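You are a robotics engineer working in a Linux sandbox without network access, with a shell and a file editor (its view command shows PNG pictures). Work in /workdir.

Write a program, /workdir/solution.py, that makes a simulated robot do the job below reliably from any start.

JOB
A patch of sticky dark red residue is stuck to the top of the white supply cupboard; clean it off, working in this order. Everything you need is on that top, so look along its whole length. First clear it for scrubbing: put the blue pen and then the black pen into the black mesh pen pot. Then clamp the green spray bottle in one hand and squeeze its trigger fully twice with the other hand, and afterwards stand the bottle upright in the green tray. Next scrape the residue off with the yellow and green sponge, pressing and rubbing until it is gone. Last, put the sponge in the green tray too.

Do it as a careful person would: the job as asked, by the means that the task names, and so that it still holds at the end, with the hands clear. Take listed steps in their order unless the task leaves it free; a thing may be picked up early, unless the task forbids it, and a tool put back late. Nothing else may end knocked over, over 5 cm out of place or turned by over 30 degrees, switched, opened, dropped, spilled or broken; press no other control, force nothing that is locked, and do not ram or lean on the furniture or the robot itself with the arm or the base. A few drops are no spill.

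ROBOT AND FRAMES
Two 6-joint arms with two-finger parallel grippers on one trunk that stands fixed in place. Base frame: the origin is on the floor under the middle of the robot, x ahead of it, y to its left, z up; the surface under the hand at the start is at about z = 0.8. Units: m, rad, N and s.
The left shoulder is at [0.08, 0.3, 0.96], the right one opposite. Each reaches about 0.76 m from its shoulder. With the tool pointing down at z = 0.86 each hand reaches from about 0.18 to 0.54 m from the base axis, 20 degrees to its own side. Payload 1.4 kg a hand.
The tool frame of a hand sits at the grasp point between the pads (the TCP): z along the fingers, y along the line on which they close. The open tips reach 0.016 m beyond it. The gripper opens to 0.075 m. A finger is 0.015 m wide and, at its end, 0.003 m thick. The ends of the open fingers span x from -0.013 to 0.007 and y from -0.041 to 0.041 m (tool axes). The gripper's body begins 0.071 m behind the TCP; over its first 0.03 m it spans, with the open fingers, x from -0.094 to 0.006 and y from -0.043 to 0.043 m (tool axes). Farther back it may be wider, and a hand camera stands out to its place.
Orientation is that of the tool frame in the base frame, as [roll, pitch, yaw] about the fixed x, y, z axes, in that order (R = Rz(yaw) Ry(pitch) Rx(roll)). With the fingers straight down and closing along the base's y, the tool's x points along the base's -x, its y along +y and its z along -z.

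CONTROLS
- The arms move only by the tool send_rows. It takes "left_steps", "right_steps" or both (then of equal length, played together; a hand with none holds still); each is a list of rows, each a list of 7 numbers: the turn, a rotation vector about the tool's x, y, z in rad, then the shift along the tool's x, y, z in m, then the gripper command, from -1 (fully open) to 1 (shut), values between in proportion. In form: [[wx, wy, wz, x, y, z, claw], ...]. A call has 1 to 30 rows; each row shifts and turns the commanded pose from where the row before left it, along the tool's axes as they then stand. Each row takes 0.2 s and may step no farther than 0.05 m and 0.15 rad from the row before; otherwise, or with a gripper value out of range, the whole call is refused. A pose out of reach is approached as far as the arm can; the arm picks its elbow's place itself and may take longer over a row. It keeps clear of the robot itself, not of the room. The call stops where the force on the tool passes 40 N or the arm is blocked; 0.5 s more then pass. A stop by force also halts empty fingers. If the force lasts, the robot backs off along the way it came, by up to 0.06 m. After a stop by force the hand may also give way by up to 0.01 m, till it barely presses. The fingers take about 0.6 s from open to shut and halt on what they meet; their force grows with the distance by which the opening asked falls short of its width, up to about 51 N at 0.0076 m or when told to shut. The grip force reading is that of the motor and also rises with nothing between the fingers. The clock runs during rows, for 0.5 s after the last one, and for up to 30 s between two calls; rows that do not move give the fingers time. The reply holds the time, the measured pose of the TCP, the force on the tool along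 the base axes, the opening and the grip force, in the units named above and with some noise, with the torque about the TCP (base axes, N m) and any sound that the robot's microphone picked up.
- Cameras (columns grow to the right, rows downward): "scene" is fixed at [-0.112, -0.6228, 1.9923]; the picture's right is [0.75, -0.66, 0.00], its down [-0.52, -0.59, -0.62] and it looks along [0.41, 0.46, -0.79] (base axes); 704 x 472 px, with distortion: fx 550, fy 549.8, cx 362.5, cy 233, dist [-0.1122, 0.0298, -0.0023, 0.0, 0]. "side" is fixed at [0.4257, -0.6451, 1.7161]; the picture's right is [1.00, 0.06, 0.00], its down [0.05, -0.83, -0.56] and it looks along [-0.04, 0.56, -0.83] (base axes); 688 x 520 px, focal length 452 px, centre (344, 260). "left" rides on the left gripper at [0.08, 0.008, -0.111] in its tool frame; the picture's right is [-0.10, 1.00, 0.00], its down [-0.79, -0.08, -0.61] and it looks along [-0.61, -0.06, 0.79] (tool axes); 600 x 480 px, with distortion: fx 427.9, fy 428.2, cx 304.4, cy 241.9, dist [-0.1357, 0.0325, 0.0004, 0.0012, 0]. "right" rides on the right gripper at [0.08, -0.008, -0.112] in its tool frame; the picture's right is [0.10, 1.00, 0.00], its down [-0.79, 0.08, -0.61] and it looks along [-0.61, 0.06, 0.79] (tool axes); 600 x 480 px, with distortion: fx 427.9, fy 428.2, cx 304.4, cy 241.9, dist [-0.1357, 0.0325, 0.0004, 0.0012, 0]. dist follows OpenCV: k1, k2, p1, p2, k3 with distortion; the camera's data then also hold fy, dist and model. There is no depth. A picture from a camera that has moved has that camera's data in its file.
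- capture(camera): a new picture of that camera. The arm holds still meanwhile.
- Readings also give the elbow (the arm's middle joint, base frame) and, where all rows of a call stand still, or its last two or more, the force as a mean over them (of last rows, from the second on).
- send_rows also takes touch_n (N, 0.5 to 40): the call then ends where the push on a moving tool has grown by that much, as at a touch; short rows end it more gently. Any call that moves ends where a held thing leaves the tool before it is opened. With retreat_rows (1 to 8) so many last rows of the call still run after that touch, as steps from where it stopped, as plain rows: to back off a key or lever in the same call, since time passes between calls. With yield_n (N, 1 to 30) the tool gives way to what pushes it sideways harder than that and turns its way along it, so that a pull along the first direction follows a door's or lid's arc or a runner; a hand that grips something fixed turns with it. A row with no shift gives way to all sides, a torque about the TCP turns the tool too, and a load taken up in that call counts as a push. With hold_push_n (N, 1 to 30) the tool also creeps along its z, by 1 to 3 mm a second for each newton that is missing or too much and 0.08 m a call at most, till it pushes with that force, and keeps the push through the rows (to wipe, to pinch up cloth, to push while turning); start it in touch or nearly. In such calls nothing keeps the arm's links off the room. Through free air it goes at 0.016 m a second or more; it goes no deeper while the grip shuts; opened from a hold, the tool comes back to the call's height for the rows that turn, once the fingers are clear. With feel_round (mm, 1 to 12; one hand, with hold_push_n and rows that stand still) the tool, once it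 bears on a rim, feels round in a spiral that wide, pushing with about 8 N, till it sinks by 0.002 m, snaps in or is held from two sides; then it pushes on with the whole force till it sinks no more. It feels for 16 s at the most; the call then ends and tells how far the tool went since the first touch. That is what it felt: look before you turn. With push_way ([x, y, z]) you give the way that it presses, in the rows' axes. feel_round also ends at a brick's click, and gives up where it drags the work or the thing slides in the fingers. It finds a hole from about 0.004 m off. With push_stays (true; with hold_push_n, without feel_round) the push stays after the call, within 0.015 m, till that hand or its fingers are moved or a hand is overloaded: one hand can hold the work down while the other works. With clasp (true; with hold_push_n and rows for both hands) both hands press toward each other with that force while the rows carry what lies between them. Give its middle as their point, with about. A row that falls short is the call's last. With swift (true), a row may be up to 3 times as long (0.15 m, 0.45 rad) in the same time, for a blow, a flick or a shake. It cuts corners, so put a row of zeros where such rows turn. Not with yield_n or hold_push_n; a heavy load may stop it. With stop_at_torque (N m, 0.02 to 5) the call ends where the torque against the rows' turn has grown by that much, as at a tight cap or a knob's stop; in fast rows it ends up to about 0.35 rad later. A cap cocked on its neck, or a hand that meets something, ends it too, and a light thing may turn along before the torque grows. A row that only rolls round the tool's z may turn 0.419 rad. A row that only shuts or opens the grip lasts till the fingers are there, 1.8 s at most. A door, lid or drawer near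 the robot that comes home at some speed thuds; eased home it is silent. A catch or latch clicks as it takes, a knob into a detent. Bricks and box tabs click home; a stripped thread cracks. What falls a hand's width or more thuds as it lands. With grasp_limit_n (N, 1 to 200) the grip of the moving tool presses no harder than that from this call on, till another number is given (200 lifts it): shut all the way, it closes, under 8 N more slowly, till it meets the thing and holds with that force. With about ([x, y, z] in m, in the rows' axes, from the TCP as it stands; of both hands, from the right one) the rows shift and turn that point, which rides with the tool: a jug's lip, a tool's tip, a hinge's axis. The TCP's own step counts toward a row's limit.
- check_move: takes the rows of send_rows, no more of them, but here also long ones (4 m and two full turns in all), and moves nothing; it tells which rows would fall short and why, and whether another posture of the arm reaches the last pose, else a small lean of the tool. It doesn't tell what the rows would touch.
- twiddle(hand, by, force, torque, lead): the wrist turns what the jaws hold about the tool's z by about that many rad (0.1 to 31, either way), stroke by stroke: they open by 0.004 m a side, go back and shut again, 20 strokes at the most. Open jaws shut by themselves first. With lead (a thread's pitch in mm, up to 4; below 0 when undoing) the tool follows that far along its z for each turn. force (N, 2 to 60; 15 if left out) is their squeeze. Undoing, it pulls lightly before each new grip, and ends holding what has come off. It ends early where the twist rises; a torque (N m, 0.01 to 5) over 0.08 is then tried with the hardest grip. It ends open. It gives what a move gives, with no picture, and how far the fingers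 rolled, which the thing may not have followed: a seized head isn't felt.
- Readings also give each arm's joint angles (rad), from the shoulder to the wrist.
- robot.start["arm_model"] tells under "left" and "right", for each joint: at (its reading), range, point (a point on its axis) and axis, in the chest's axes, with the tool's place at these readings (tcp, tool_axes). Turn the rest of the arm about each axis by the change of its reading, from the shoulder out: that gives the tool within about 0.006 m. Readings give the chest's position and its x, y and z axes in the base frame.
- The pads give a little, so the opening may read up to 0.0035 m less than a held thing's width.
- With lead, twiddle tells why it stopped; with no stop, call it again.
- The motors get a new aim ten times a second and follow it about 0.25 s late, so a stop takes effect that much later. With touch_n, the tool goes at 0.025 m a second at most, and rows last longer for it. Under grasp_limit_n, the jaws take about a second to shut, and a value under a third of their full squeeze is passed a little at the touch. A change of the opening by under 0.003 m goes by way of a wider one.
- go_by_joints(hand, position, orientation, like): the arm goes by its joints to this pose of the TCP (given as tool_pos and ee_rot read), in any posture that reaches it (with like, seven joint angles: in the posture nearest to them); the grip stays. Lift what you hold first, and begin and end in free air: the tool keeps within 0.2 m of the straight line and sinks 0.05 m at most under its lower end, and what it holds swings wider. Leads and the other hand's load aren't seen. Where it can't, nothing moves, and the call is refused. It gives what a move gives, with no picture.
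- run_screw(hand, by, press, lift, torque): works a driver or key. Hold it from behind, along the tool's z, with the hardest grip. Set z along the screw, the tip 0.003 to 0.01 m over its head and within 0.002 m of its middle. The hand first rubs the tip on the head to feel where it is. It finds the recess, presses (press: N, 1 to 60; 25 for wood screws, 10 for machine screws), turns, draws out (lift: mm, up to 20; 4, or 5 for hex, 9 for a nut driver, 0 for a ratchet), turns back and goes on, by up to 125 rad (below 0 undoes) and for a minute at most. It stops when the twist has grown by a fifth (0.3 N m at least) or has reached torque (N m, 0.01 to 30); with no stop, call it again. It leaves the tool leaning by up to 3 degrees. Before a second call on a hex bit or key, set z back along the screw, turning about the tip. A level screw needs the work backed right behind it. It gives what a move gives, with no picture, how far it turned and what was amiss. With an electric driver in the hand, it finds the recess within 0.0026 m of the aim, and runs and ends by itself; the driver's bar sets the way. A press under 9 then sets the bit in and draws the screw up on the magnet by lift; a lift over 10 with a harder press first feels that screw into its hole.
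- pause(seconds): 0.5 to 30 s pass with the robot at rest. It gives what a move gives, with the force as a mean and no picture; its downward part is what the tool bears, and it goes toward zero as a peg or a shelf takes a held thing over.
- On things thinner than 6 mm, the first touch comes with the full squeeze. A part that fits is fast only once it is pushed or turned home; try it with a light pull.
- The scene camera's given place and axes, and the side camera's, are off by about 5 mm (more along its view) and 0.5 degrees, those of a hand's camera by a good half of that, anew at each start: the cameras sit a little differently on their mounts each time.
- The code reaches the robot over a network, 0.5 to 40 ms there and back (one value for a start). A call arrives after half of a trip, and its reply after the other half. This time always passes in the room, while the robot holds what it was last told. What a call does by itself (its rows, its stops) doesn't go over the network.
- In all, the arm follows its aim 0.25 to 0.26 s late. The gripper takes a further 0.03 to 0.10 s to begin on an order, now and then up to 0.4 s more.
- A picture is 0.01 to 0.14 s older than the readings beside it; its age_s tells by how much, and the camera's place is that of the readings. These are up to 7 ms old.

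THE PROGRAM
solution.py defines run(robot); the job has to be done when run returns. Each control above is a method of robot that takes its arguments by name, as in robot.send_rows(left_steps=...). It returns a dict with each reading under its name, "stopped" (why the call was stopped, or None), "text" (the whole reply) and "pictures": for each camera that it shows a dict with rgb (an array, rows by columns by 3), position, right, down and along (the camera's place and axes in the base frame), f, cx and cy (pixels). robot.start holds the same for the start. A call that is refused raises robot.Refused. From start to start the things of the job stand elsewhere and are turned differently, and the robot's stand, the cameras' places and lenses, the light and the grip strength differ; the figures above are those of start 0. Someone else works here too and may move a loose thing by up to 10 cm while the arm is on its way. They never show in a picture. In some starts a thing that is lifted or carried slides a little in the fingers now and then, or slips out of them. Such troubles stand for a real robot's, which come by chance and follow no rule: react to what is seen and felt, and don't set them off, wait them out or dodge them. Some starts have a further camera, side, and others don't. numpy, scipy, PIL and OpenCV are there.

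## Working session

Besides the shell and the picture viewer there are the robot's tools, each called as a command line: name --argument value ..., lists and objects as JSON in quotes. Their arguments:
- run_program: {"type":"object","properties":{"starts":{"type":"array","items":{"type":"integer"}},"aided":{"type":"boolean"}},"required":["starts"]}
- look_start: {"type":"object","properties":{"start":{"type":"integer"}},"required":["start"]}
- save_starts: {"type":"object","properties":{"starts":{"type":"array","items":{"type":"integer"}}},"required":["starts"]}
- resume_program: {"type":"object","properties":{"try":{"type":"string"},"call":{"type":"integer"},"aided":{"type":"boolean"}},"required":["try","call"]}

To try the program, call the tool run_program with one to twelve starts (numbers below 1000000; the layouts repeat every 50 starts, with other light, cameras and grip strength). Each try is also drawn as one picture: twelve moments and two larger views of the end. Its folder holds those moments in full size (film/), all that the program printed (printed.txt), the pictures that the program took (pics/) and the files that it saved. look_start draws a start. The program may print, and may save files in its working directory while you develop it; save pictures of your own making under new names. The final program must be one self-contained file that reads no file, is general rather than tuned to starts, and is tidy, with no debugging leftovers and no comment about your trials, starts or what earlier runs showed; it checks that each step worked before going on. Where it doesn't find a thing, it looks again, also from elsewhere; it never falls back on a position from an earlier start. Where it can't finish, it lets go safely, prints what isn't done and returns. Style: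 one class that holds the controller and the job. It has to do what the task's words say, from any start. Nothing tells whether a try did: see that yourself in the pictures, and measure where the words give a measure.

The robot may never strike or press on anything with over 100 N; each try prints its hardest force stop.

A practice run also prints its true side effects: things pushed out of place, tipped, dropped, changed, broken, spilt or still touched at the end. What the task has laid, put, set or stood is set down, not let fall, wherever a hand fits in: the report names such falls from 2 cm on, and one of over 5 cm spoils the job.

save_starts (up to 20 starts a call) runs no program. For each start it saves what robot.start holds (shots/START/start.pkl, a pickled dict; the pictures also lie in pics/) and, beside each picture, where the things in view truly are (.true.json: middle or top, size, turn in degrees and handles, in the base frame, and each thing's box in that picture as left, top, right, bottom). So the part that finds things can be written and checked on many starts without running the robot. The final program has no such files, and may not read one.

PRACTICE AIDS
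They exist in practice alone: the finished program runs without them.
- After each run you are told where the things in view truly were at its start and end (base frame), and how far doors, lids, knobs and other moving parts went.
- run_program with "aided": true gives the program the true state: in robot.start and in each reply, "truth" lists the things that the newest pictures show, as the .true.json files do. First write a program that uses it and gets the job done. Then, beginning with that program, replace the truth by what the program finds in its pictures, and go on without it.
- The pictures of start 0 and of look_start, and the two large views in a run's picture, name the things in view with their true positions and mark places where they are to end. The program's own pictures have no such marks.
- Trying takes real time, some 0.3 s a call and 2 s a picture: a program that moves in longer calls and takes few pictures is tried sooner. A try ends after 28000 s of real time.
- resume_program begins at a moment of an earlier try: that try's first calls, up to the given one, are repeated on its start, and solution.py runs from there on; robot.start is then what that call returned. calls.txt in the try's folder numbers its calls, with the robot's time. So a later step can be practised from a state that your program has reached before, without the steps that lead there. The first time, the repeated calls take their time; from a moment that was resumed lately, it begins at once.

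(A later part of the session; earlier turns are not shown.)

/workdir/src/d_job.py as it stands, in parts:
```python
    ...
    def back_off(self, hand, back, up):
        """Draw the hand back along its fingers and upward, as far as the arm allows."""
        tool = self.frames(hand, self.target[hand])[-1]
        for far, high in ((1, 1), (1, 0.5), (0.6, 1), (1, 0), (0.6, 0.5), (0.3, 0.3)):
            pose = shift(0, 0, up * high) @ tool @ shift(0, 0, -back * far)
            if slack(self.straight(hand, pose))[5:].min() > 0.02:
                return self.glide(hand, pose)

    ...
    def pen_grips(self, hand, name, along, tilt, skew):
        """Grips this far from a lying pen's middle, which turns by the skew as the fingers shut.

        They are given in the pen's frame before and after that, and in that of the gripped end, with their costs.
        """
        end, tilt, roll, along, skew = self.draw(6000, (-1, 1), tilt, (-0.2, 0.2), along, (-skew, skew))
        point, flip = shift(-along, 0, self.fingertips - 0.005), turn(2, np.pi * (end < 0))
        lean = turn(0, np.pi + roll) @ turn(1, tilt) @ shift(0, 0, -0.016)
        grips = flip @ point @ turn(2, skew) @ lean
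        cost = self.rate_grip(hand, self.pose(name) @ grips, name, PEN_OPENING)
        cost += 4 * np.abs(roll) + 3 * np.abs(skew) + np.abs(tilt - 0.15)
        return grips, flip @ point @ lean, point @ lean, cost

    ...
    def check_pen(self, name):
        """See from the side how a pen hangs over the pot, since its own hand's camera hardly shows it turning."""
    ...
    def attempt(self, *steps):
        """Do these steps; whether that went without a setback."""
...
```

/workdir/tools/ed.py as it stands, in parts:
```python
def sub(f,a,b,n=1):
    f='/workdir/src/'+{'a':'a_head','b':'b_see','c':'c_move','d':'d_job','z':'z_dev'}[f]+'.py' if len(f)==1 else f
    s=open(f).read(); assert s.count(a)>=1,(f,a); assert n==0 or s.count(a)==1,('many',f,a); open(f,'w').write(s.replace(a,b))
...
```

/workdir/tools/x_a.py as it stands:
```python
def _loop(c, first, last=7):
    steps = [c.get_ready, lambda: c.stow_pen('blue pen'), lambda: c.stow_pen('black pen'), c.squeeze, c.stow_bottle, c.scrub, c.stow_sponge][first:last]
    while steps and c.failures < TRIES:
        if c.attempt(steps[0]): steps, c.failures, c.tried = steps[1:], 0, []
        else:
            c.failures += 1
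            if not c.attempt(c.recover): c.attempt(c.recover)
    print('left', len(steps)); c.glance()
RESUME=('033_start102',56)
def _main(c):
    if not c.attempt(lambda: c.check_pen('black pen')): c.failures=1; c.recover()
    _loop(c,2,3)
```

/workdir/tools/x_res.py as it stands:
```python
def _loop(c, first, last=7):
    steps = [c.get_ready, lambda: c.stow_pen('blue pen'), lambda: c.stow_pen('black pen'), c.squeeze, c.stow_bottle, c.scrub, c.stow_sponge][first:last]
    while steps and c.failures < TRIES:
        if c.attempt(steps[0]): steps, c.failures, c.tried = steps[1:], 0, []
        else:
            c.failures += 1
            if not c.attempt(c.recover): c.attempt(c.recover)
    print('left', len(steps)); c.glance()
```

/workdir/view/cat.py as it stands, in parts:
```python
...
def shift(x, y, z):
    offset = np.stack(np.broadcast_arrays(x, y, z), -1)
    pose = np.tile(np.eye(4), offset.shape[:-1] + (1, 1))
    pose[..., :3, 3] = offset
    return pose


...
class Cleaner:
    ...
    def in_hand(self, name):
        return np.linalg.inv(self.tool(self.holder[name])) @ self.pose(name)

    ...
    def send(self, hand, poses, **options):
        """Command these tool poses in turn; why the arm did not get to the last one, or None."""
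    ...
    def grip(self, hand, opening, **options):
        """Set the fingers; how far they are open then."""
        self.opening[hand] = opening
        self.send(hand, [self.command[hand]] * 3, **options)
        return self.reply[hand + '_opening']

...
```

```bash
cd /workdir; python3 - <<'E'
import sys; sys.path.insert(0,'tools')
from ed import sub, swap
sub('src/d_job.py', "self.fingertips - 0.005", "self.fingertips - 0.006")
E
sed -n 22,27p runs/033_start72/calls.txt; cat tools/x_res.py > tools/x_a.py; cat >> tools/x_a.py <<'E'
RESUME=('033_start72',25)
def _main(c):
    name='blue pen'
    c.back_off('left',0,0.1)
    for limit in (3,2,1):
        c.grip('left',0,grasp_limit_n=limit)
        c.send('left',[shift(0,0,z)@c.command['left'] for z in (0.03,0,0.03,0,0)])
        c.grip('left',0,grasp_limit_n=25)
        before=c.in_hand(name)
        c.attempt(lambda:c.check_pen(name))
        if abs(c.in_hand(name)[2,0])>.6: break
    c.failures=2
    _loop(c,1,2)
E
tools/build.sh tools/x_a.py
```

```text
22 49.7 s capture
23 52.2 s send_rows
24 53.8 s send_rows
25 53.8 s capture
26 59.0 s send_rows
27 61.1 s send_rows
```

resume_program --try "033_start72" --call 25 --aided true

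```text
start 72: the program ran to its end; ended at 180 s after 61 calls; force stops 0; side effects: none; picture: runs/036_start72/film.png
truly, at the start (base frame, m): pen middle [0.448, 0.277, 0.805], turned -8.0 degrees; pen pot middle [0.538, 0.165, 0.849], turned 122.0 degrees; pen middle [0.302, -0.096, 0.805], turned 103.0 degrees; small spray bottle middle [0.399, -0.032, 0.912], turned 65.0 degrees; small spray bottle trigger middle [0.387, -0.06, 0.98], turned to -0.0 degrees (shut 0.0, open 20.0); returns tray top [0.57, -0.06, 0.803], turned 0.0 degrees; sponge middle [0.438, -0.441, 0.816]; returns tray middle [0.57, -0.06, 0.825], turned 180.0 degrees; whiteboard wiper middle [0.57, -0.4, 0.814], turned -180.0 degrees; packed tray middle [0.426, 0.5, 0.755], turned -90.0 degrees; right supply cupboard door middle [0.275, -0.299, 0.541], turned to 0.0 degrees (shut 0.0, open 108.0); left supply cupboard door middle [0.275, 0.099, 0.541], turned to 0.0 degrees (shut 0.0, open 108.0)
truly, at the end (base frame, m): pen middle [0.559, 0.161, 0.871], turned -26.0 degrees; pen pot middle [0.538, 0.165, 0.849], turned 122.0 degrees; pen middle [0.302, -0.096, 0.805], turned 103.0 degrees; small spray bottle middle [0.399, -0.032, 0.912], turned 65.0 degrees; small spray bottle trigger middle [0.387, -0.06, 0.98], turned to -0.0 degrees (shut 0.0, open 20.0); returns tray top [0.57, -0.06, 0.803], turned 0.0 degrees; sponge middle [0.438, -0.441, 0.816]; returns tray middle [0.57, -0.06, 0.825], turned 180.0 degrees; packed tray middle [0.426, 0.5, 0.755], turned -90.0 degrees
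truly, parts that move: small spray bottle trigger turns from 0 (shut) to 20 (open) degrees: -0 at the start, -0 to -0 on the way, -0 at the end; right supply cupboard door turns from 0 (shut) to 108 (open) degrees: 0 at the start, 0 to 0 on the way, 0 at the end; left supply cupboard door turns from 0 (shut) to 108 (open) degrees: 0 at the start, 0 to 0 on the way, 0 at the end
left 0
cpu 22
```

```bash
cd /workdir; cat runs/036_start72/notes.txt; OMP_NUM_THREADS=1 python3 tools/show.py 036:72 1 45 | cut -c1-170
```

```text
10: check pen True [-0.     0.016 -0.001 -0.001  0.     0.001]
18: check pen True [-0.001 -0.007  0.002 -0.    -0.    -0.   ]
24: check pen True [-0.002  0.02   0.001 -0.001  0.     0.   ]
34: pen grip 0.1171
45: blue pen spot 0.3434
50: check pen True [-0.     0.007 -0.003 -0.002  0.     0.003]
1 l 5 glide<back_off t56 [0.489 0.277 0.906] miss [ 0  1 -5] op 0.0082 gf 22 F [-6 -1 -3] 
2 l 3 grip t57 [0.489 0.277 0.906] miss [ 0  1 -5] op 0.0082 gf 22 F [-2 -1 -2] 
3 l 5  t58 [0.49  0.277 0.91 ] miss [1 1 0] op 0.0082 gf 22 F [2 0 0] 
4 l 3 grip t59 [0.489 0.277 0.91 ] miss [0 1 0] op 0.0082 gf 21 F [4 0 0] 
5 r 14 travel<inspect<check_pen<attempt t64 [ 0.481 -0.259  1.16 ] miss [-1  0  4] op 0.0749 gf 0 F [-6 -1 -6] 
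6 r 11 travel<inspect<check_pen<attempt t67 [0.383 0.079 1.057] miss [-3 -1  5] op 0.0749 gf 0 F [1 1 2] 
7 PIC right inspect<check_pen<attempt :: pot -3 -1 0 | blu* -2 1 2 
8 r 8 travel<park<check_pen<attempt t69 [ 0.48  -0.158  1.147] miss [ 1  0 -3] op 0.0749 gf 0 F [6 3 5] 
9 r 16 travel<park<check_pen<attempt t73 [ 0.15  -0.548  1.144] miss [1 0 0] op 0.0749 gf 0 F [ 1 -1  3] 
10 l 3 grip t74 [0.485 0.276 0.91 ] miss [0 1 0] op 0.0082 gf 22 F [ 4 -1  1] 
11 l 5  t76 [0.485 0.276 0.912] miss [0 1 1] op 0.0082 gf 22 F [9 0 1] 
12 l 3 grip t77 [0.485 0.276 0.912] miss [0 1 1] op 0.0082 gf 22 F [5 0 1] 
13 r 24 travel<inspect<check_pen<attempt t84 [0.336 0.151 1.065] miss [-1 -1  1] op 0.0749 gf 0 F [ 1 -3 -3] 
14 r 5 travel<inspect<check_pen<attempt t86 [0.35  0.153 0.959] miss [-1  0  3] op 0.0749 gf 0 F [-1 -2  0] 
15 PIC right inspect<check_pen<attempt :: pot -3 -2 0 | blu* -2 -0 1 
16 r 10 travel<park<check_pen<attempt t90 [ 0.488 -0.006  1.186] miss [ 4  1 -3] op 0.0749 gf 0 F [6 4 4] 
17 r 19 travel<park<check_pen<attempt t94 [ 0.152 -0.549  1.145] miss [ 1 -1 -1] op 0.0749 gf 0 F [ 1 -2  0] 
18 l 3 grip t95 [0.484 0.275 0.911] miss [-1  1  1] op 0.0082 gf 21 F [ 4 -1  0] 
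19 l 5  t96 [0.485 0.275 0.912] miss [0 1 1] op 0.0082 gf 22 F [ 2 -1  0] 
20 l 3 grip t98 [0.485 0.275 0.912] miss [0 1 1] op 0.0082 gf 22 F [1 0 0] 
21 r 27 travel<inspect<check_pen<attempt t104 [ 0.517 -0.002  1.084] miss [0 0 7] op 0.0749 gf 0 F [-5 -3 -4] 
22 PIC right inspect<check_pen<attempt :: bot -2 -2 0 | pot -4 -2 0 | blu* -4 -0 1 t3/1 
23 r 27 travel<park<check_pen<attempt t112 [ 0.15  -0.546  1.143] miss [-1  1 -2] op 0.0749 gf 0 F [1 0 3] 
24 l 17 travel<lay_down<pot_pen<stow_pen<attempt t116 [0.469 0.24  0.846] miss [ 0 -2 -4] op 0.0082 gf 21 F [ 4  0 -2] 
25 l 5 glide<lay_down<pot_pen<stow_pen<attempt t118 [0.472 0.24  0.826] miss [ 3 -1  3] op 0.0082 gf 22 F [1 0 2] 
26 l 3 glide<bring<set_down<lay_down<pot_pen<stow_p t119 [0.472 0.24  0.824] miss [ 2 -1  2] op 0.0082 gf 21 F [1 0 1] 
27 l 3 glide<bring<set_down<lay_down<pot_pen<stow_p t120 [0.472 0.24  0.818] miss [ 2 -2  3] op 0.0082 gf 22 F [1 0 2] 
28 l 3 glide<bring<set_down<lay_down<pot_pen<stow_p t121 [0.473 0.239 0.818] miss [ 3 -2  8] op 0.0082 gf 22 F [5 0 5] 
29 l 3 set_down<lay_down<pot_pen<stow_pen<attempt t122 [0.474 0.238 0.82 ] miss [ 1 -1  2] op 0.0082 gf 22 F [ 1  0 -1] 
30 l 3 grip<set_down<lay_down<pot_pen<stow_pen<atte t124 [0.474 0.238 0.821] miss [ 1 -2  2] op 0.0302 gf 0 F [-3  1  0] 
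31 l 6 glide<back_off<set_down<lay_down<pot_pen<sto t126 [0.463 0.233 0.902] miss [-1 -1 -5] op 0.0302 gf 0 F [ 0  1 -2] 
32 l 10 travel<inspect<survey<tour<find<take_pen t129 [0.348 0.247 1.022] miss [ 0  0 -4] op 0.0747 gf 0 F [3 0 1] 
33 PIC left inspect<survey<tour<find<take_pen<pot_pen :: tra -1 -4 -0 | pot -2 -2 0 | blu -4 -2 0 
34 l 10 travel<reach_for<lift_pen<take_pen<pot_pen<s t134 [0.475 0.254 0.889] miss [ 4 -1  5] op 0.0307 gf 0 F [0 0 0] 
35 PIC left check<reach_for<lift_pen<take_pen<pot_pen<st :: pot -1 -2 0 | blu -3 -3 -0 
36 l 4 glide<reach_for<lift_pen<take_pen<pot_pen<st t136 [0.473 0.248 0.853] miss [ 2 -2  3] op 0.0307 gf 0 F [-2  0  2] 
37 PIC left check<reach_for<lift_pen<take_pen<pot_pen<st :: pot -1 -2 0 | blu -3 -3 -0 
38 l 3 glide<reach_for<lift_pen<take_pen<pot_pen<st t137 [0.473 0.247 0.848] miss [ 2 -2  3] op 0.0307 gf 0 F [3 1 1] 
39 l 3 settle<reach_for<lift_pen<take_pen<pot_pen<s t138 [0.471 0.25  0.844] miss [-1  1 -2] op 0.0307 gf 0 F [0 0 1] 
40 l 5 glide<reach_for<lift_pen<take_pen<pot_pen<st t140 [0.471 0.245 0.819] miss [1 1 4] op 0.0308 gf 0 F [2 2 3] 
41 PIC left check<reach_for<lift_pen<take_pen<pot_pen<st :: pot -1 -2 0 | blu -3 -3 -0 
42 l 3 grip<lift_pen<take_pen<pot_pen<stow_pen<atte t142 [0.468 0.246 0.818] miss [-2  2  4] op 0.0081 gf 41 F [4 2 4] 
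43 l 5 glide<back_off<lift_pen<take_pen<pot_pen<sto t144 [0.467 0.247 0.852] miss [-3  1 -7] op 0.0081 gf 42 F [ 0  0 -3] 
44 PIC left lift_pen<take_pen<pot_pen<stow_pen<attempt :: pot -1 -2 0 | blu* -2 -1 0 
```

```bash
cd /workdir && ls -la src tools && wc -l src/*.py && cat tools/build.sh && cat tools/x_all.py
```

```text
src:
total 116
drwxr-xr-x  2 agent agent  4096 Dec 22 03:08 .
drwxr-xr-x 10 agent agent  4096 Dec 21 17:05 ..
-rw-r--r--  1 agent agent 21659 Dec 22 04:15 a_head.py
-rw-r--r--  1 agent agent 20568 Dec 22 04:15 b_see.py
-rw-r--r--  1 agent agent 14604 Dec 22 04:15 c_move.py
-rw-r--r--  1 agent agent 33426 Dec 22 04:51 d_job.py
-rw-r--r--  1 agent agent    44 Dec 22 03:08 e_run.py
-rw-r--r--  1 agent agent  2176 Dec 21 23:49 z_dev.py

tools:
total 144
drwxr-xr-x  2 agent agent  4096 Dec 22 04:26 .
drwxr-xr-x 10 agent agent  4096 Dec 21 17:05 ..
-rw-r--r--  1 agent agent  4367 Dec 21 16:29 base.py
-rwxr-xr-x  1 agent agent   176 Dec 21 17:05 build.sh
-rw-r--r--  1 agent agent  1959 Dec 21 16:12 coll.py
-rw-r--r--  1 agent agent  4317 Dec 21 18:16 dv.py
-rw-r--r--  1 agent agent   577 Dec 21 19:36 ed.py
-rw-r--r--  1 agent agent  1212 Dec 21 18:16 evalu.py
-rw-r--r--  1 agent agent  1867 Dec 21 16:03 exp1.py
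-rw-r--r--  1 agent agent  2170 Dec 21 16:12 exp2.py
-rw-r--r--  1 agent agent  1641 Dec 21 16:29 exp3.py
-rw-r--r--  1 agent agent  1689 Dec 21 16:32 exp4.py
-rw-r--r--  1 agent agent  2698 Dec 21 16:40 exp5.py
-rw-r--r--  1 agent agent  3362 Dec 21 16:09 fit2.py
-rw-r--r--  1 agent agent  2151 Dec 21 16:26 fit3.py
-rw-r--r--  1 agent agent  2347 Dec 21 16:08 fitcam.py
-rw-r--r--  1 agent agent  1195 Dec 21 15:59 kin.py
-rw-r--r--  1 agent agent 10414 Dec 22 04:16 ksim.py
-rw-r--r--  1 agent agent   892 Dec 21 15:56 mont.py
-rw-r--r--  1 agent agent  1310 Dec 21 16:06 rect.py
-rw-r--r--  1 agent agent   835 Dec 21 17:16 replay.py
-rw-r--r--  1 agent agent  2970 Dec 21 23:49 show.py
-rw-r--r--  1 agent agent   565 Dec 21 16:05 showlog.py
-rw-r--r--  1 agent agent   887 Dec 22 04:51 x_a.py
-rw-r--r--  1 agent agent    42 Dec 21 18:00 x_all.py
-rw-r--r--  1 agent agent   233 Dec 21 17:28 x_bottle.py
-rw-r--r--  1 agent agent   193 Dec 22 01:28 x_pen.py
-rw-r--r--  1 agent agent   156 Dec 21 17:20 x_pens.py
-rw-r--r--  1 agent agent   446 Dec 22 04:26 x_res.py
-rw-r--r--  1 agent agent   317 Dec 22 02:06 x_sp.py
-rw-r--r--  1 agent agent   937 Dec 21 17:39 x_sponge.py
-rw-r--r--  1 agent agent   498 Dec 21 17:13 x_survey.py
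  428 src/a_head.py
  347 src/b_see.py
  258 src/c_move.py
  628 src/d_job.py
    4 src/e_run.py
   46 src/z_dev.py
 1711 total
#!/bin/bash
cd /workdir
if [ "$1" = final ]; then cat src/[a-y]_*.py > solution.py; else cat src/[a-y]_*.py src/z_dev.py $1 > solution.py; fi
python3 -m py_compile solution.py
def _main(c):
    c.work()
    c.glance()
```

```bash
cd /workdir && cat src/a_head.py src/e_run.py src/z_dev.py
```

```text
"""Clear the cupboard top, work the spray bottle and scrub off the residue.

Things are found by fitting the outlines of simple solid models to the pictures. One
Kalman filter holds their places together with the errors of the arms and cameras, so
every look both locates a thing and calibrates the hand that is about to take it.
Poses are 4x4 matrices in the base frame; most helpers also take stacks of them.
"""
from contextlib import suppress
from itertools import chain
from types import SimpleNamespace

import cv2
import numpy as np
from scipy.spatial.transform import Rotation

TOP = 0.8                                   # height of the cupboard top
AREA = np.array([[0.24, -0.56], [0.80, 0.44]])  # where things are looked for
EASY = (0.41, 0.48)                         # how far ahead things are put down in passing
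SIDES = {'left': 1.0, 'right': -1.0}
OTHER = {'left': 'right', 'right': 'left'}
FULL_OPENING, PEN_OPENING, SHUT = 0.075, 0.03, 0.004
TRIES = 8                                   # attempts at each step of the job
PRESS = 6.0                                 # N with which the sponge is pressed on
BOTTLE_WEIGHT = 6.0                         # N

# Uncertainties of a pose: three of its turn (rad) and three of its place (m).
ANYWHERE = (0.002, 0.002, 0.5, 0.05, 0.05, 0.0005)
NUDGED = (0.002, 0.002, 0.15, 0.015, 0.015, 0.0005)
GRIPPED = (0.03, 0.05, 0.03, 0.004, 0.002, 0.004)
SLIPPED = (0.03, 0.2, 0.03, 0.012, 0.002, 0.012)
LEANING = (0.1, 0.1, 0.1, 0.006, 0.006, 0.004)


def require(condition, trouble):
    if not condition:
        raise RuntimeError(trouble)


# ---------------------------------------------------------------- poses

def turn(axis, angle):
    """A turn about x, y or z (axis 0, 1 or 2)."""
    pose = np.tile(np.eye(4), np.shape(angle) + (1, 1))
    i, j = (axis + 1) % 3, (axis + 2) % 3
    pose[..., i, i] = pose[..., j, j] = np.cos(angle)
    pose[..., j, i] = np.sin(angle)
    pose[..., i, j] = -pose[..., j, i]
    return pose


def shift(x, y, z):
    offset = np.stack(np.broadcast_arrays(x, y, z), -1)
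    pose = np.tile(np.eye(4), offset.shape[:-1] + (1, 1))
    pose[..., :3, 3] = offset
    return pose


def pose_of(twist):
    """The pose given by a rotation vector and a shift."""
    twist = np.array(twist, float)
    pose = shift(twist[..., 3], twist[..., 4], twist[..., 5])
    rotation = Rotation.from_rotvec(twist[..., :3].reshape(-1, 3)).as_matrix()
    pose[..., :3, :3] = rotation.reshape(twist.shape[:-1] + (3, 3))
    return pose


def between(start, end):
    """The rotation vector and shift that lead from one pose to another, in the first one's axes."""
    pose = np.linalg.inv(start) @ end
    rotation = Rotation.from_matrix(pose[..., :3, :3].reshape(-1, 3, 3)).as_rotvec()
    return np.concatenate([rotation.reshape(pose.shape[:-2] + (3,)), pose[..., :3, 3]], -1)


def carry(pose, points):
    """Points, taken from a pose's own frame into the frame it is given in."""
    return np.asarray(points) @ np.swapaxes(pose[..., :3, :3], -1, -2) + pose[..., None, :3, 3]


def moved(before, after):
    """Whether two poses of a thing differ by more than the errors of seeing it."""
    change = between(before, after)
    return np.linalg.norm(change[:3]) > 0.25 or np.linalg.norm(change[3:]) > 0.025


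def resting(pose, height):
    """A pose set level at this height."""
    return shift(*pose[:2, 3], height) @ turn(2, heading(pose))


def pointing(origins, directions):
    """Poses whose x axes lie along these directions."""
    x, y, z = np.moveaxis(directions, -1, 0)
    return shift(*np.moveaxis(origins, -1, 0)) @ turn(2, np.arctan2(y, x)) @ turn(1, np.arctan2(-z, np.hypot(x, y)))


def heading(pose):
    return np.arctan2(pose[..., 1, 0], pose[..., 0, 0])


def wrap(angle):
    return (angle + np.pi) % (2 * np.pi) - np.pi


# ---------------------------------------------------------------- the arms

LOWEST = np.array([-2.0, -1.536, 0.55, -1.536, -1.536, -2.059])
HIGHEST = np.array([2.0, 2.059, 3.054, 1.536, 1.536, 2.059])
UPPER_ARM, FOREARM, KINK, WRIST = 0.264, np.hypot(0.245, 0.06), np.arctan2(0.06, 0.245), 0.074
TCP = shift(0.044, 0, 0.1663)
STIFFNESS = np.array([80, 80, 80, 10, 10, 10])                     # N m per rad
FRICTION = np.array([0.003, 0.004, 0.006, 0.005, 0.003, 0.003])    # how far a joint trails its command
NO_LOAD = np.zeros((2, 3))
PARKED = np.array([1.2, -0.5, 1.7, 1.0, 0, 0])


def arm_base(hand):
    return shift(0.06, 0.3 * SIDES[hand], 0.96)


def arm_frames(base, q):
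    """The frames of upper arm, forearm, wrist, palm and tool."""
    upper = base @ turn(2, q[..., 0]) @ shift(0.02, 0, 0) @ turn(1, q[..., 1])
    fore = upper @ shift(0, 0, UPPER_ARM) @ turn(1, q[..., 2])
    wrist = fore @ shift(-0.06, 0, 0.245) @ turn(1, q[..., 3])
    palm = wrist @ shift(0, 0, WRIST) @ turn(0, q[..., 4])
    return [upper, fore, wrist, palm, palm @ turn(2, q[..., 5]) @ TCP]


def forward(hand, q):
    return arm_frames(arm_base(hand), q)[-1]


def inverse(hand, pose):
    """The elbow-up joint angles for a tool pose; out of reach they pass the elbow's limit."""
    palm = np.linalg.inv(arm_base(hand)) @ pose @ np.linalg.inv(TCP)
    swing = np.arctan2(palm[..., 1, 3], palm[..., 0, 3])
    palm = turn(2, -swing) @ palm
    pitch = wrap(np.arctan2(palm[..., 0, 2], palm[..., 2, 2]) - 2.3) + 2.3
    out = palm[..., 0, 3] - 0.02 - WRIST * np.sin(pitch)
    up = palm[..., 2, 3] - WRIST * np.cos(pitch)
    cosine = (out ** 2 + up ** 2 - UPPER_ARM ** 2 - FOREARM ** 2) / (2 * UPPER_ARM * FOREARM)
    bend = np.arccos(np.clip(cosine, -1, 1))
    shoulder = np.arctan2(out, up) - np.arctan2(FOREARM * np.sin(bend), UPPER_ARM + FOREARM * np.cos(bend))
    return np.stack([swing, shoulder, bend + KINK, pitch - shoulder - bend - KINK,
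                     np.arcsin(np.clip(-palm[..., 1, 2], -1, 1)),
                     np.arctan2(palm[..., 1, 0], palm[..., 1, 1])], -1)


def slack(q):
    """How far the joints are from their nearest limit."""
    return np.minimum(q - LOWEST, HIGHEST - q).min(-1)


# Spheres (x, y, z, radius) that cover the robot, each in the frame of its link.
LINK_SPHERES = [np.array([(0, 0, z, 0.042) for z in (0.05, 0.1, 0.15, 0.2)] + [(0, 0, 0.264, 0.052)]),
                np.array([(-0.04, 0, 0.02, 0.045)] + [(-0.06, 0, z, 0.038) for z in (0.06, 0.11, 0.16, 0.2)]
                         + [(-0.06, 0, 0.245, 0.046)]),
                np.array([(-0.03, 0, 0.03, 0.04), (-0.066, 0, 0.074, 0.044)]),
                np.array([(0, 0, 0, 0.038)])]
PALM_SPHERES = np.array([(x, y, -0.084, 0.019) for x in (-0.01, -0.044, -0.078) for y in (-0.028, 0, 0.028)]
                        + [(x, 0, -0.123, 0.011) for x in (0, 0.02, 0.04, 0.06)]
                        + [(-0.044, 0, -0.115, 0.034), (-0.044, 0, -0.145, 0.034),
                           (-0.08, 0, -0.112, 0.022), (0.087, 0, -0.121, 0.024)])
FINGER_SPHERES = np.array([(-0.001, 0.002, 0.01, 0.007), (-0.002, 0.003, 0, 0.007), (-0.013, 0.003, -0.003, 0.007),
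                           (-0.003, 0.006, -0.014, 0.009), (-0.021, 0.006, -0.015, 0.009)]
                          + [(x, 0.009, -0.032, 0.011) for x in (-0.005, -0.022, -0.039)]
                          + [(x, 0.013, -0.055, 0.015) for x in (-0.008, -0.032, -0.056, -0.08)])
BEFORE_FINGERS = sum(map(len, LINK_SPHERES)) + len(PALM_SPHERES)
HAND_BOXES = [[(-0.09, -0.05, -0.25), (0.02, 0.05, -0.01)], [(0, -0.03, -0.15), (0.11, 0.03, -0.095)]]
TRUNK_SPHERES = np.array([(-0.04, 0, z, 0.04) for z in np.arange(0.9, 1.5, 0.05)])


def hand_spheres(opening):
    finger = FINGER_SPHERES + (0, opening / 2, 0, 0)
    return np.vstack([PALM_SPHERES, finger, finger * (1, -1, 1, 1)])


# ---------------------------------------------------------------- shapes of things

GREEN, YELLOW, ORANGE, BLUE, DARK, PLAIN = range(6)
# Hue range (degrees) and least saturation of each colour, in white-balanced log ratios.
HUES = [(184, 246, 0.28), (262, 290, 0.42), (274, 312, 0.5), (104, 162, 0.23)]


def drum(*levels):
    """Corner points of a solid with elliptic sections, each (z, half length, half width)."""
    angles = np.linspace(0, 2 * np.pi, 24, endpoint=False)
    return np.vstack([np.c_[a * np.cos(angles), b * np.sin(angles), np.full(24, z)] for z, a, b in levels])


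def rod(start, end, radius):
    return drum(*[(x, radius, radius) for x in np.linspace(start, end, 4)])[::3, [2, 0, 1]]


def slab(length, width, bottom, top, rounding):
    angles = np.radians([a + b for a in (0, 90, 180, 270) for b in (1, 30, 60, 89)])
    rim = np.c_[np.cos(angles), np.sin(angles)]
    rim = np.sign(rim) * (length / 2 - rounding, width / 2 - rounding) + rounding * rim
    rim = np.vstack([rim, np.linspace(rim[3::4], np.roll(rim, -4, 0)[::4], 6)[1:-1].reshape(-1, 2)])
    return np.vstack([np.c_[rim, np.full(len(rim), z)] for z in (bottom, top)])


def plate(width, *profile):
    """Corner points of a solid with the given (x, z) profile."""
    return np.array([(x, y, z) for x, z in profile for y in (-width / 2, width / 2)])


def kind(parts, grain, symmetry, hull=None, clear=()):
    """A sort of thing: its convex coloured parts, the first being the one it is searched by; the
    grain of that search; the turn in degrees after which it looks the same; its hull, if it is
    see-through; and points beside it that are never dark."""
    return SimpleNamespace(parts=parts, grain=grain, turns=np.radians(np.arange(0, symmetry, 7.5)),
                           cover=parts if hull is None else [(DARK, hull)], clear=np.reshape(clear, (-1, 3)))


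def gripper(opening):
    """The gripper as its own camera sees it."""
    sections = np.array([[(0.005, 0, z), (0.005, thick, z), (back, 0, z), (back, thick / 3, z)]
                         for z, thick, back in ((0.0155, 0.003, -0.004), (0.009, 0.0045, -0.0115),
                                                (-0.012, 0.0085, -0.026), (-0.05, 0.0245, -0.053),
                                                (-0.064, 0.026, -0.062))]) + (0, opening / 2, 0)
    fingers = [(DARK, piece.reshape(-1, 3) * (1, side, 1))
               for side in (-1, 1) for piece in (sections[:3], sections[2:])]
    return kind(fingers + [(PLAIN, slab(0.024, 0.124, -0.085, -0.06, 0.002))], 0.001, 360)


PEN_TIPS = [(-0.07, 0, 0), (0.07, 0, 0)]
PAST_PEN = [(x, 0, 0) for x in (-0.095, -0.078, 0.078, 0.095)]
THINGS = {
    'tray': kind([(GREEN, slab(0.2, 0.26, 0, 0.05, 0.002))], 0.01, 180),
    'bottle': kind([(GREEN, drum((0.001, 0.038, 0.024), (0.006, 0.041, 0.026), (0.082, 0.041, 0.026),
                                (0.095, 0.037, 0.024), (0.138, 0.0135, 0.0135))),
                    (GREEN, drum((0.138, 0.013, 0.013), (0.164, 0.013, 0.013))),
                    (ORANGE, drum((0.164, 0.016, 0.016), (0.183, 0.016, 0.016))),
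                    (ORANGE, drum((0.183, 0.01, 0.01), (0.195, 0.01, 0.01))),
                    (ORANGE, plate(0.015, (0.044, 0.207), (0.057, 0.207), (0.057, 0.222), (0.044, 0.222))),
                    (ORANGE, plate(0.012, (0.033, 0.195), (0.041, 0.195), (0.0465, 0.175), (0.0385, 0.175))),
                    (ORANGE, plate(0.012, (0.0385, 0.175), (0.0465, 0.175), (0.044, 0.157), (0.038, 0.157))),
                    (PLAIN, plate(0.026, (-0.041, 0.195), (0.044, 0.195), (0.044, 0.225), (-0.035, 0.225))),
                    (PLAIN, plate(0.024, (-0.041, 0.195), (-0.018, 0.195), (-0.034, 0.183), (-0.041, 0.185)))],
                   0.004, 360),
    'sponge': kind([(GREEN, slab(0.094, 0.064, 0.026, 0.0315, 0.008)),
                    (YELLOW, slab(0.094, 0.064, 0.001, 0.026, 0.008))], 0.004, 180),
    'wiper': kind([(BLUE, slab(0.112, 0.05, 0.005, 0.0275, 0.006))], 0.004, 180),
    'pot': kind([(DARK, drum((0, 0.041, 0.041), (0.01, 0.041, 0.041))),
                 (DARK, drum((0.091, 0.0405, 0.0405), (0.098, 0.0405, 0.0405)))],
                0.003, 1, drum((0, 0.04, 0.04), (0.098, 0.04, 0.04))),
    'blue pen': kind([(BLUE, rod(-0.061, 0.02, 0.0048)), (DARK, rod(0.02, 0.053, 0.005))], 0.0035, 360),
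    'black pen': kind([(DARK, rod(-0.057, 0.057, 0.0049))], 0.0035, 180, clear=PAST_PEN),
}
TUFT = [(DARK, drum((0.098, 0.04, 0.04), (0.135, 0.056, 0.056)))]   # where pens may stick out of the pot

TRAY_WALLS = np.array([[(0.1, 0.13, 0), (0.094, -0.13, 0.05)], [(0.1, 0.13, 0), (-0.1, 0.124, 0.05)]])

# Spheres (x, y, z, radius) round the things that are carried.
BULK = {'pen': [(x, 0, 0, 0.006) for x in np.linspace(-0.065, 0.065, 9)],
        'sponge': [(x, y, 0.016, 0.017) for x in (-0.032, 0, 0.032) for y in (-0.017, 0.017)],
        'bottle': [(x, 0, z, 0.027) for x in (-0.017, 0.017) for z in (0.024, 0.055, 0.09)]
        + [(x, 0, 0.21, 0.016) for x in (-0.028, 0, 0.025, 0.045)] + [(0, 0, 0.135, 0.022), (0, 0, 0.172, 0.017)]}


def block(pose, corners, rounded=False):
    """The box round some points as an obstacle: its inverse pose, half sizes and corner radius."""
    low, high = np.min(corners, 0), np.max(corners, 0)
    radius = min(high[:2] - low[:2]) / 2 * rounded
    return np.linalg.inv(pose @ shift(*(low + high) / 2)), (high - low) / 2 - (radius, radius, 0), radius


def gaps(points, blocks):
    """The distance of each point from the nearest block."""
    poses, halves, radii = (np.array(column, np.float32) for column in zip(*blocks))
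    flat = np.reshape(points, (-1, 3)).T.astype(np.float32)
    x, y, z = (np.abs(poses[:, k, :3] @ flat + poses[:, k, 3:]) - halves[:, k, None] for k in range(3))

    def corner(a, b):
        return np.sqrt(np.maximum(a, 0) ** 2 + np.maximum(b, 0) ** 2) + np.minimum(np.maximum(a, b), 0)

    return corner(corner(x, y) - radii[:, None], z).min(0).reshape(np.shape(points)[:-1])


# ---------------------------------------------------------------- pictures

def camera_pose(picture):
    return np.vstack([np.transpose([picture[key] for key in ('right', 'down', 'along', 'position')]), (0, 0, 0, 1)])


def ramp(value, low, high):
    return np.clip((value - low) / (high - low), 0, 1)


def colour_maps(rgb):
    """How well each pixel of a white-balanced picture matches each colour, from 0 to 1."""
    smooth = cv2.GaussianBlur(rgb, (0, 0), 0.7)
    red, green, blue = np.moveaxis(np.log(smooth + 0.04), -1, 0)
    hue = np.degrees(np.arctan2(green - blue, green - red)) + 180
    saturation = np.hypot(red - green, blue - green)
    maps = [ramp(hue, low - 4, low + 4) * ramp(hue, high + 4, high - 4) * ramp(saturation, least - 0.1, least + 0.1)
            for low, high, least in HUES]
    darkness = np.interp(smooth.max(-1), (0.08, 0.3, 0.6), (1.3, 0.7, 0))
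    maps.append(darkness * (1 - np.max([maps[GREEN], maps[BLUE]], 0)))
    return np.array(maps, np.float32)


def project(view, points):
    """The pixels of points given in the camera's frame."""
    return view.centre + view.focal * points[..., :2] / np.maximum(points[..., 2:], 1e-3)


def sample(image, pixels):
    """Interpolated values of an image at a table of pixels; NaN outside it."""
    return cv2.remap(image, pixels.astype(np.float32), None, cv2.INTER_LINEAR, borderValue=(np.nan,) * 4)


def lookup(maps, colours, pixels):
    columns = np.clip(np.rint(pixels[..., 0]), 0, maps.shape[2] - 1).astype(int)
    rows = np.clip(np.rint(pixels[..., 1]), 0, maps.shape[1] - 1).astype(int)
    return maps[colours, rows, columns]


def silhouettes(view, parts, pose):
    """For each part in front of the camera, far ones first: depth, colour, outline points and their pixels."""
    found = []
    for colour, corners in parts:
        points = carry(pose, corners)
        ahead = points[:, 2] > np.maximum(0.01, 0.25 * np.abs(points[:, :2]).max(1))
        if ahead.sum() >= 4:
            pixels = project(view, points[ahead]).astype(np.float32)
            hull = cv2.convexHull(pixels, returnPoints=False)[:, 0]
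            depth = np.linalg.norm(points.mean(0))
            found.append((depth, colour, corners[ahead][hull], pixels[hull]))
    return sorted(found, key=lambda part: -part[0])


def fill(image, pixels, value):
    cv2.fillConvexPoly(image, np.rint(pixels * 8).astype(np.int32), value, shift=3)


def outline(view, parts, pose, spacing):
    """Points on the colour borders of a thing at a pose in the camera's frame, with their outward normals."""
    shapes = silhouettes(view, parts, pose)
    label = np.zeros((1,) + view.rgb.shape[:2], np.uint8)
    points, normals, owners = [np.zeros((0, 3))], [np.zeros((0, 2))], [np.zeros(0, int)]
    for number, (_, colour, corners, pixels) in enumerate(shapes, 1):
        fill(label[0], pixels, number)
        sides = np.roll(pixels, -1, 0) - pixels
        lengths = np.linalg.norm(sides, axis=1) + 1e-6
        ends = np.cumsum(lengths)
        if colour != PLAIN:
            along = np.arange(spacing / 2, ends[-1], max(spacing, ends[-1] / 150))
            side = np.searchsorted(ends, along)
            share = 1 - (ends[side] - along) / lengths[side]
            points.append(corners[side] + share[:, None] * (np.roll(corners, -1, 0) - corners)[side])
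            normals.append(sides[side, ::-1] * (1, -1) / lengths[side, None])
            owners.append(np.full(len(side), number))
    points, normals, owners = map(np.concatenate, (points, normals, owners))
    pixels = project(view, carry(pose, points))
    colours = np.array([-1] + [shape[1] for shape in shapes])
    inner, outer = (lookup(label, 0, pixels + step * normals) for step in (-1, 2.5))
    keep = (inner <= owners) & ((colours[outer] != colours[owners]) | (outer == owners))
    return SimpleNamespace(points=points[keep], pixels=pixels[keep], normals=normals[keep],
                           colours=colours[owners][keep], count=int(keep.sum()))


def sideways(radius, step):
    """A grid of shifts across a camera's view, short ones first."""
    steps = np.arange(-int(radius / step), int(radius / step) + 1) * step
    shifts = np.stack(np.meshgrid(steps, steps, 0), -1).reshape(-1, 3)
    return shifts[np.argsort(np.linalg.norm(shifts, axis=1))]


def best_shift(view, maps, thing, pose, shifts):
    """Of these shifts of a pose in the camera's frame, the one that lays the outline best on its colours."""
    grain = max(thing.grain * view.focal / max(carry(pose, thing.parts[0][1])[:, 2].mean(), 0.08), 1.5)
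    rim = outline(view, thing.parts, pose, 2.5 * grain)
    if rim.count < 5:
        return SimpleNamespace(score=0, pose=pose, grain=grain)
    pixels = project(view, carry(pose, rim.points) + shifts[:, None])
    inner, outer = (lookup(maps, rim.colours, pixels + side * grain * rim.normals) for side in (-1, 1))
    scores = np.nan_to_num(inner - outer, nan=0.1).mean(1)
    beyond = lookup(maps, DARK, project(view, carry(pose, thing.clear) + shifts[:, None]))
    scores -= 0.2 * np.nan_to_num(beyond, nan=0.2).sum(1)
    return SimpleNamespace(score=scores.max(), pose=shift(*shifts[scores.argmax()]) @ pose, grain=grain)


def edges(view, maps, rim, reach, unit=1.0):
    """How many pixels along each normal the matching edge lies (NaN if none), and which points are in sight."""
    steps = np.arange(-reach - 2, reach + 3)
    pixels = rim.pixels[:, None] + unit * steps[:, None] * rim.normals[:, None]
    member = lookup(maps, rim.colours[:, None], pixels)
    contrast = member[:, :-4] - member[:, 4:]
    rgb = sample(view.rgb, pixels)
    slope = np.nan_to_num(np.linalg.norm(rgb[:, 2:] - rgb[:, :-2], axis=-1))
    score = slope[:, 1:-1] * (contrast > 0.25) * np.nan_to_num(contrast) / (1 + (steps[2:-2] / reach) ** 2)
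    best, rows = score.argmax(1), np.arange(rim.count)
    before, peak, after = (slope[rows, best + k] for k in range(3))
    fine = np.clip((after - before) / np.maximum(4 * peak - 2 * before - 2 * after, 1e-6), -1, 1)
    return np.where(score[rows, best] > 0, unit * (best - reach + fine), np.nan), ~np.isnan(contrast[:, reach])


def fit_outline(view, maps, parts, prior, spread, pose, reach):
    """Refine a pose in the camera's frame on the picture's edges, given a prior pose and its covariance."""
    prior_weight = np.linalg.inv(spread)
    unit = np.clip(0.0006 * view.focal / np.linalg.norm(carry(pose, parts[0][1]).mean(0)), 1, 2.5)
    for reach in np.rint(np.geomspace(max(reach / unit, 3), 3, 7)).astype(int):
        rim = outline(view, parts, pose, 3)
        if rim.count < 10:
            return None
        offsets, in_sight = edges(view, maps, rim, reach, unit)
        x, y, z = carry(pose, rim.points).T
        slopes = np.c_[rim.normals, -(rim.normals[:, 0] * x + rim.normals[:, 1] * y) / z] @ pose[:3, :3]
        slopes = np.c_[np.cross(rim.points, slopes), slopes] * view.focal / z[:, None]
        noise = np.hypot(0.8, 0.0006 * view.focal / z)
        found = ~np.isnan(offsets)
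        offsets, step = np.nan_to_num(offsets), np.zeros(6)
        for scale in unit * reach / np.arange(1, 4):
            weights = found / noise ** 2 / (1 + ((offsets - slopes @ step) / np.maximum(scale, noise)) ** 2) ** 2
            weights *= min(1, 25 / max(found.sum(), 1))
            weight = slopes.T * weights @ slopes + prior_weight
            step = np.linalg.solve(weight, slopes.T * weights @ offsets - prior_weight @ between(prior, pose))
        pose = pose @ pose_of(step)
    errors = np.where(found, np.abs(offsets - slopes @ step), np.inf)
    support, rough = ((errors < limit).sum() / max((in_sight | (errors < limit)).sum(), 10)
                      for limit in (1.3 * noise, np.maximum(1.3 * noise, 0.003 * view.focal / z)))
    change = between(prior, pose)
    return SimpleNamespace(pose=pose, spread=np.linalg.inv(weight), surprise=change @ prior_weight @ change,
                           support=support, rough=rough, seen=in_sight.mean(), count=in_sight.sum())




def run(robot):
    Cleaner(robot).work()


# ---- practice harness (not part of the program)
import pickle as _pk, time as _tm, copy as _cp, sys as _sy
def _frames():
    fr = _sy._getframe(2)
    while fr:
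        yield fr
        fr = fr.f_back
class _Rec:
    def __init__(s, robot):
        s._r = robot; s.start = robot.start; s.Refused = robot.Refused; s.log = [('start', {}, robot.start, None)]; s.c = None
    def __getattr__(s, name):
        f = getattr(s._r, name)
        def g(**kw):
            r = f(**kw)
            c = s.c
            frs = list(_frames())
            note = dict(cpu=_tm.process_time(), wall=_tm.time(), fn=[fr.f_code.co_name for fr in frs if fr.f_code.co_name[0] not in '<_'][:8],
                        wanted=next((fr.f_locals.get('wanted') for fr in frs if fr.f_code.co_name == 'look'), None),
                        snap=_cp.deepcopy({k: v for k, v in c.__dict__.items() if k not in ('robot', 'reply', 'look', 'view', 'send') and (k != 'covariance' or name == 'capture')}))
            s.log.append((name, kw, r, note))
            return r
        return g
_notes = []
def note(*a):
    _notes.append('%d: ' % _R[0].log.__len__() + ' '.join(np.array2string(x, precision=3, suppress_small=True) if isinstance(x, np.ndarray) else '%.4g' % x if isinstance(x, float) else str(x) for x in a))
_R = []
def run(robot):
    rec = _Rec(robot); _R.append(rec)
    try:
        if 'RESUME' in globals():
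            L = _pk.load(open('/workdir/runs/%s/log.pkl' % RESUME[0], 'rb')); i = RESUME[1]
            rec.start = L[0][2]; rec.log[0] = L[0]; c = rec.c = Cleaner(rec)
            c.covariance = [e for e in L[:i + 1] if e[0] == 'capture'][-1][3]['snap']['covariance']
            c.__dict__.update(L[i][3]['snap']); c.reply = robot.start
            for h in SIDES:
                if np.ndim(c.load[h][0]) == 0: c.load[h] = NO_LOAD
                for row in L[i][1].get(h + '_steps', []): c.command[h] = c.command[h] @ pose_of(row[:6])
        else:
            c = rec.c = Cleaner(rec)
        _main(c)
    finally:
        _pk.dump(rec.log, open('log.pkl', 'wb'))
        open('notes.txt', 'w').write('\n'.join(_notes) + '\n')
        print('cpu', round(_tm.process_time()))
```

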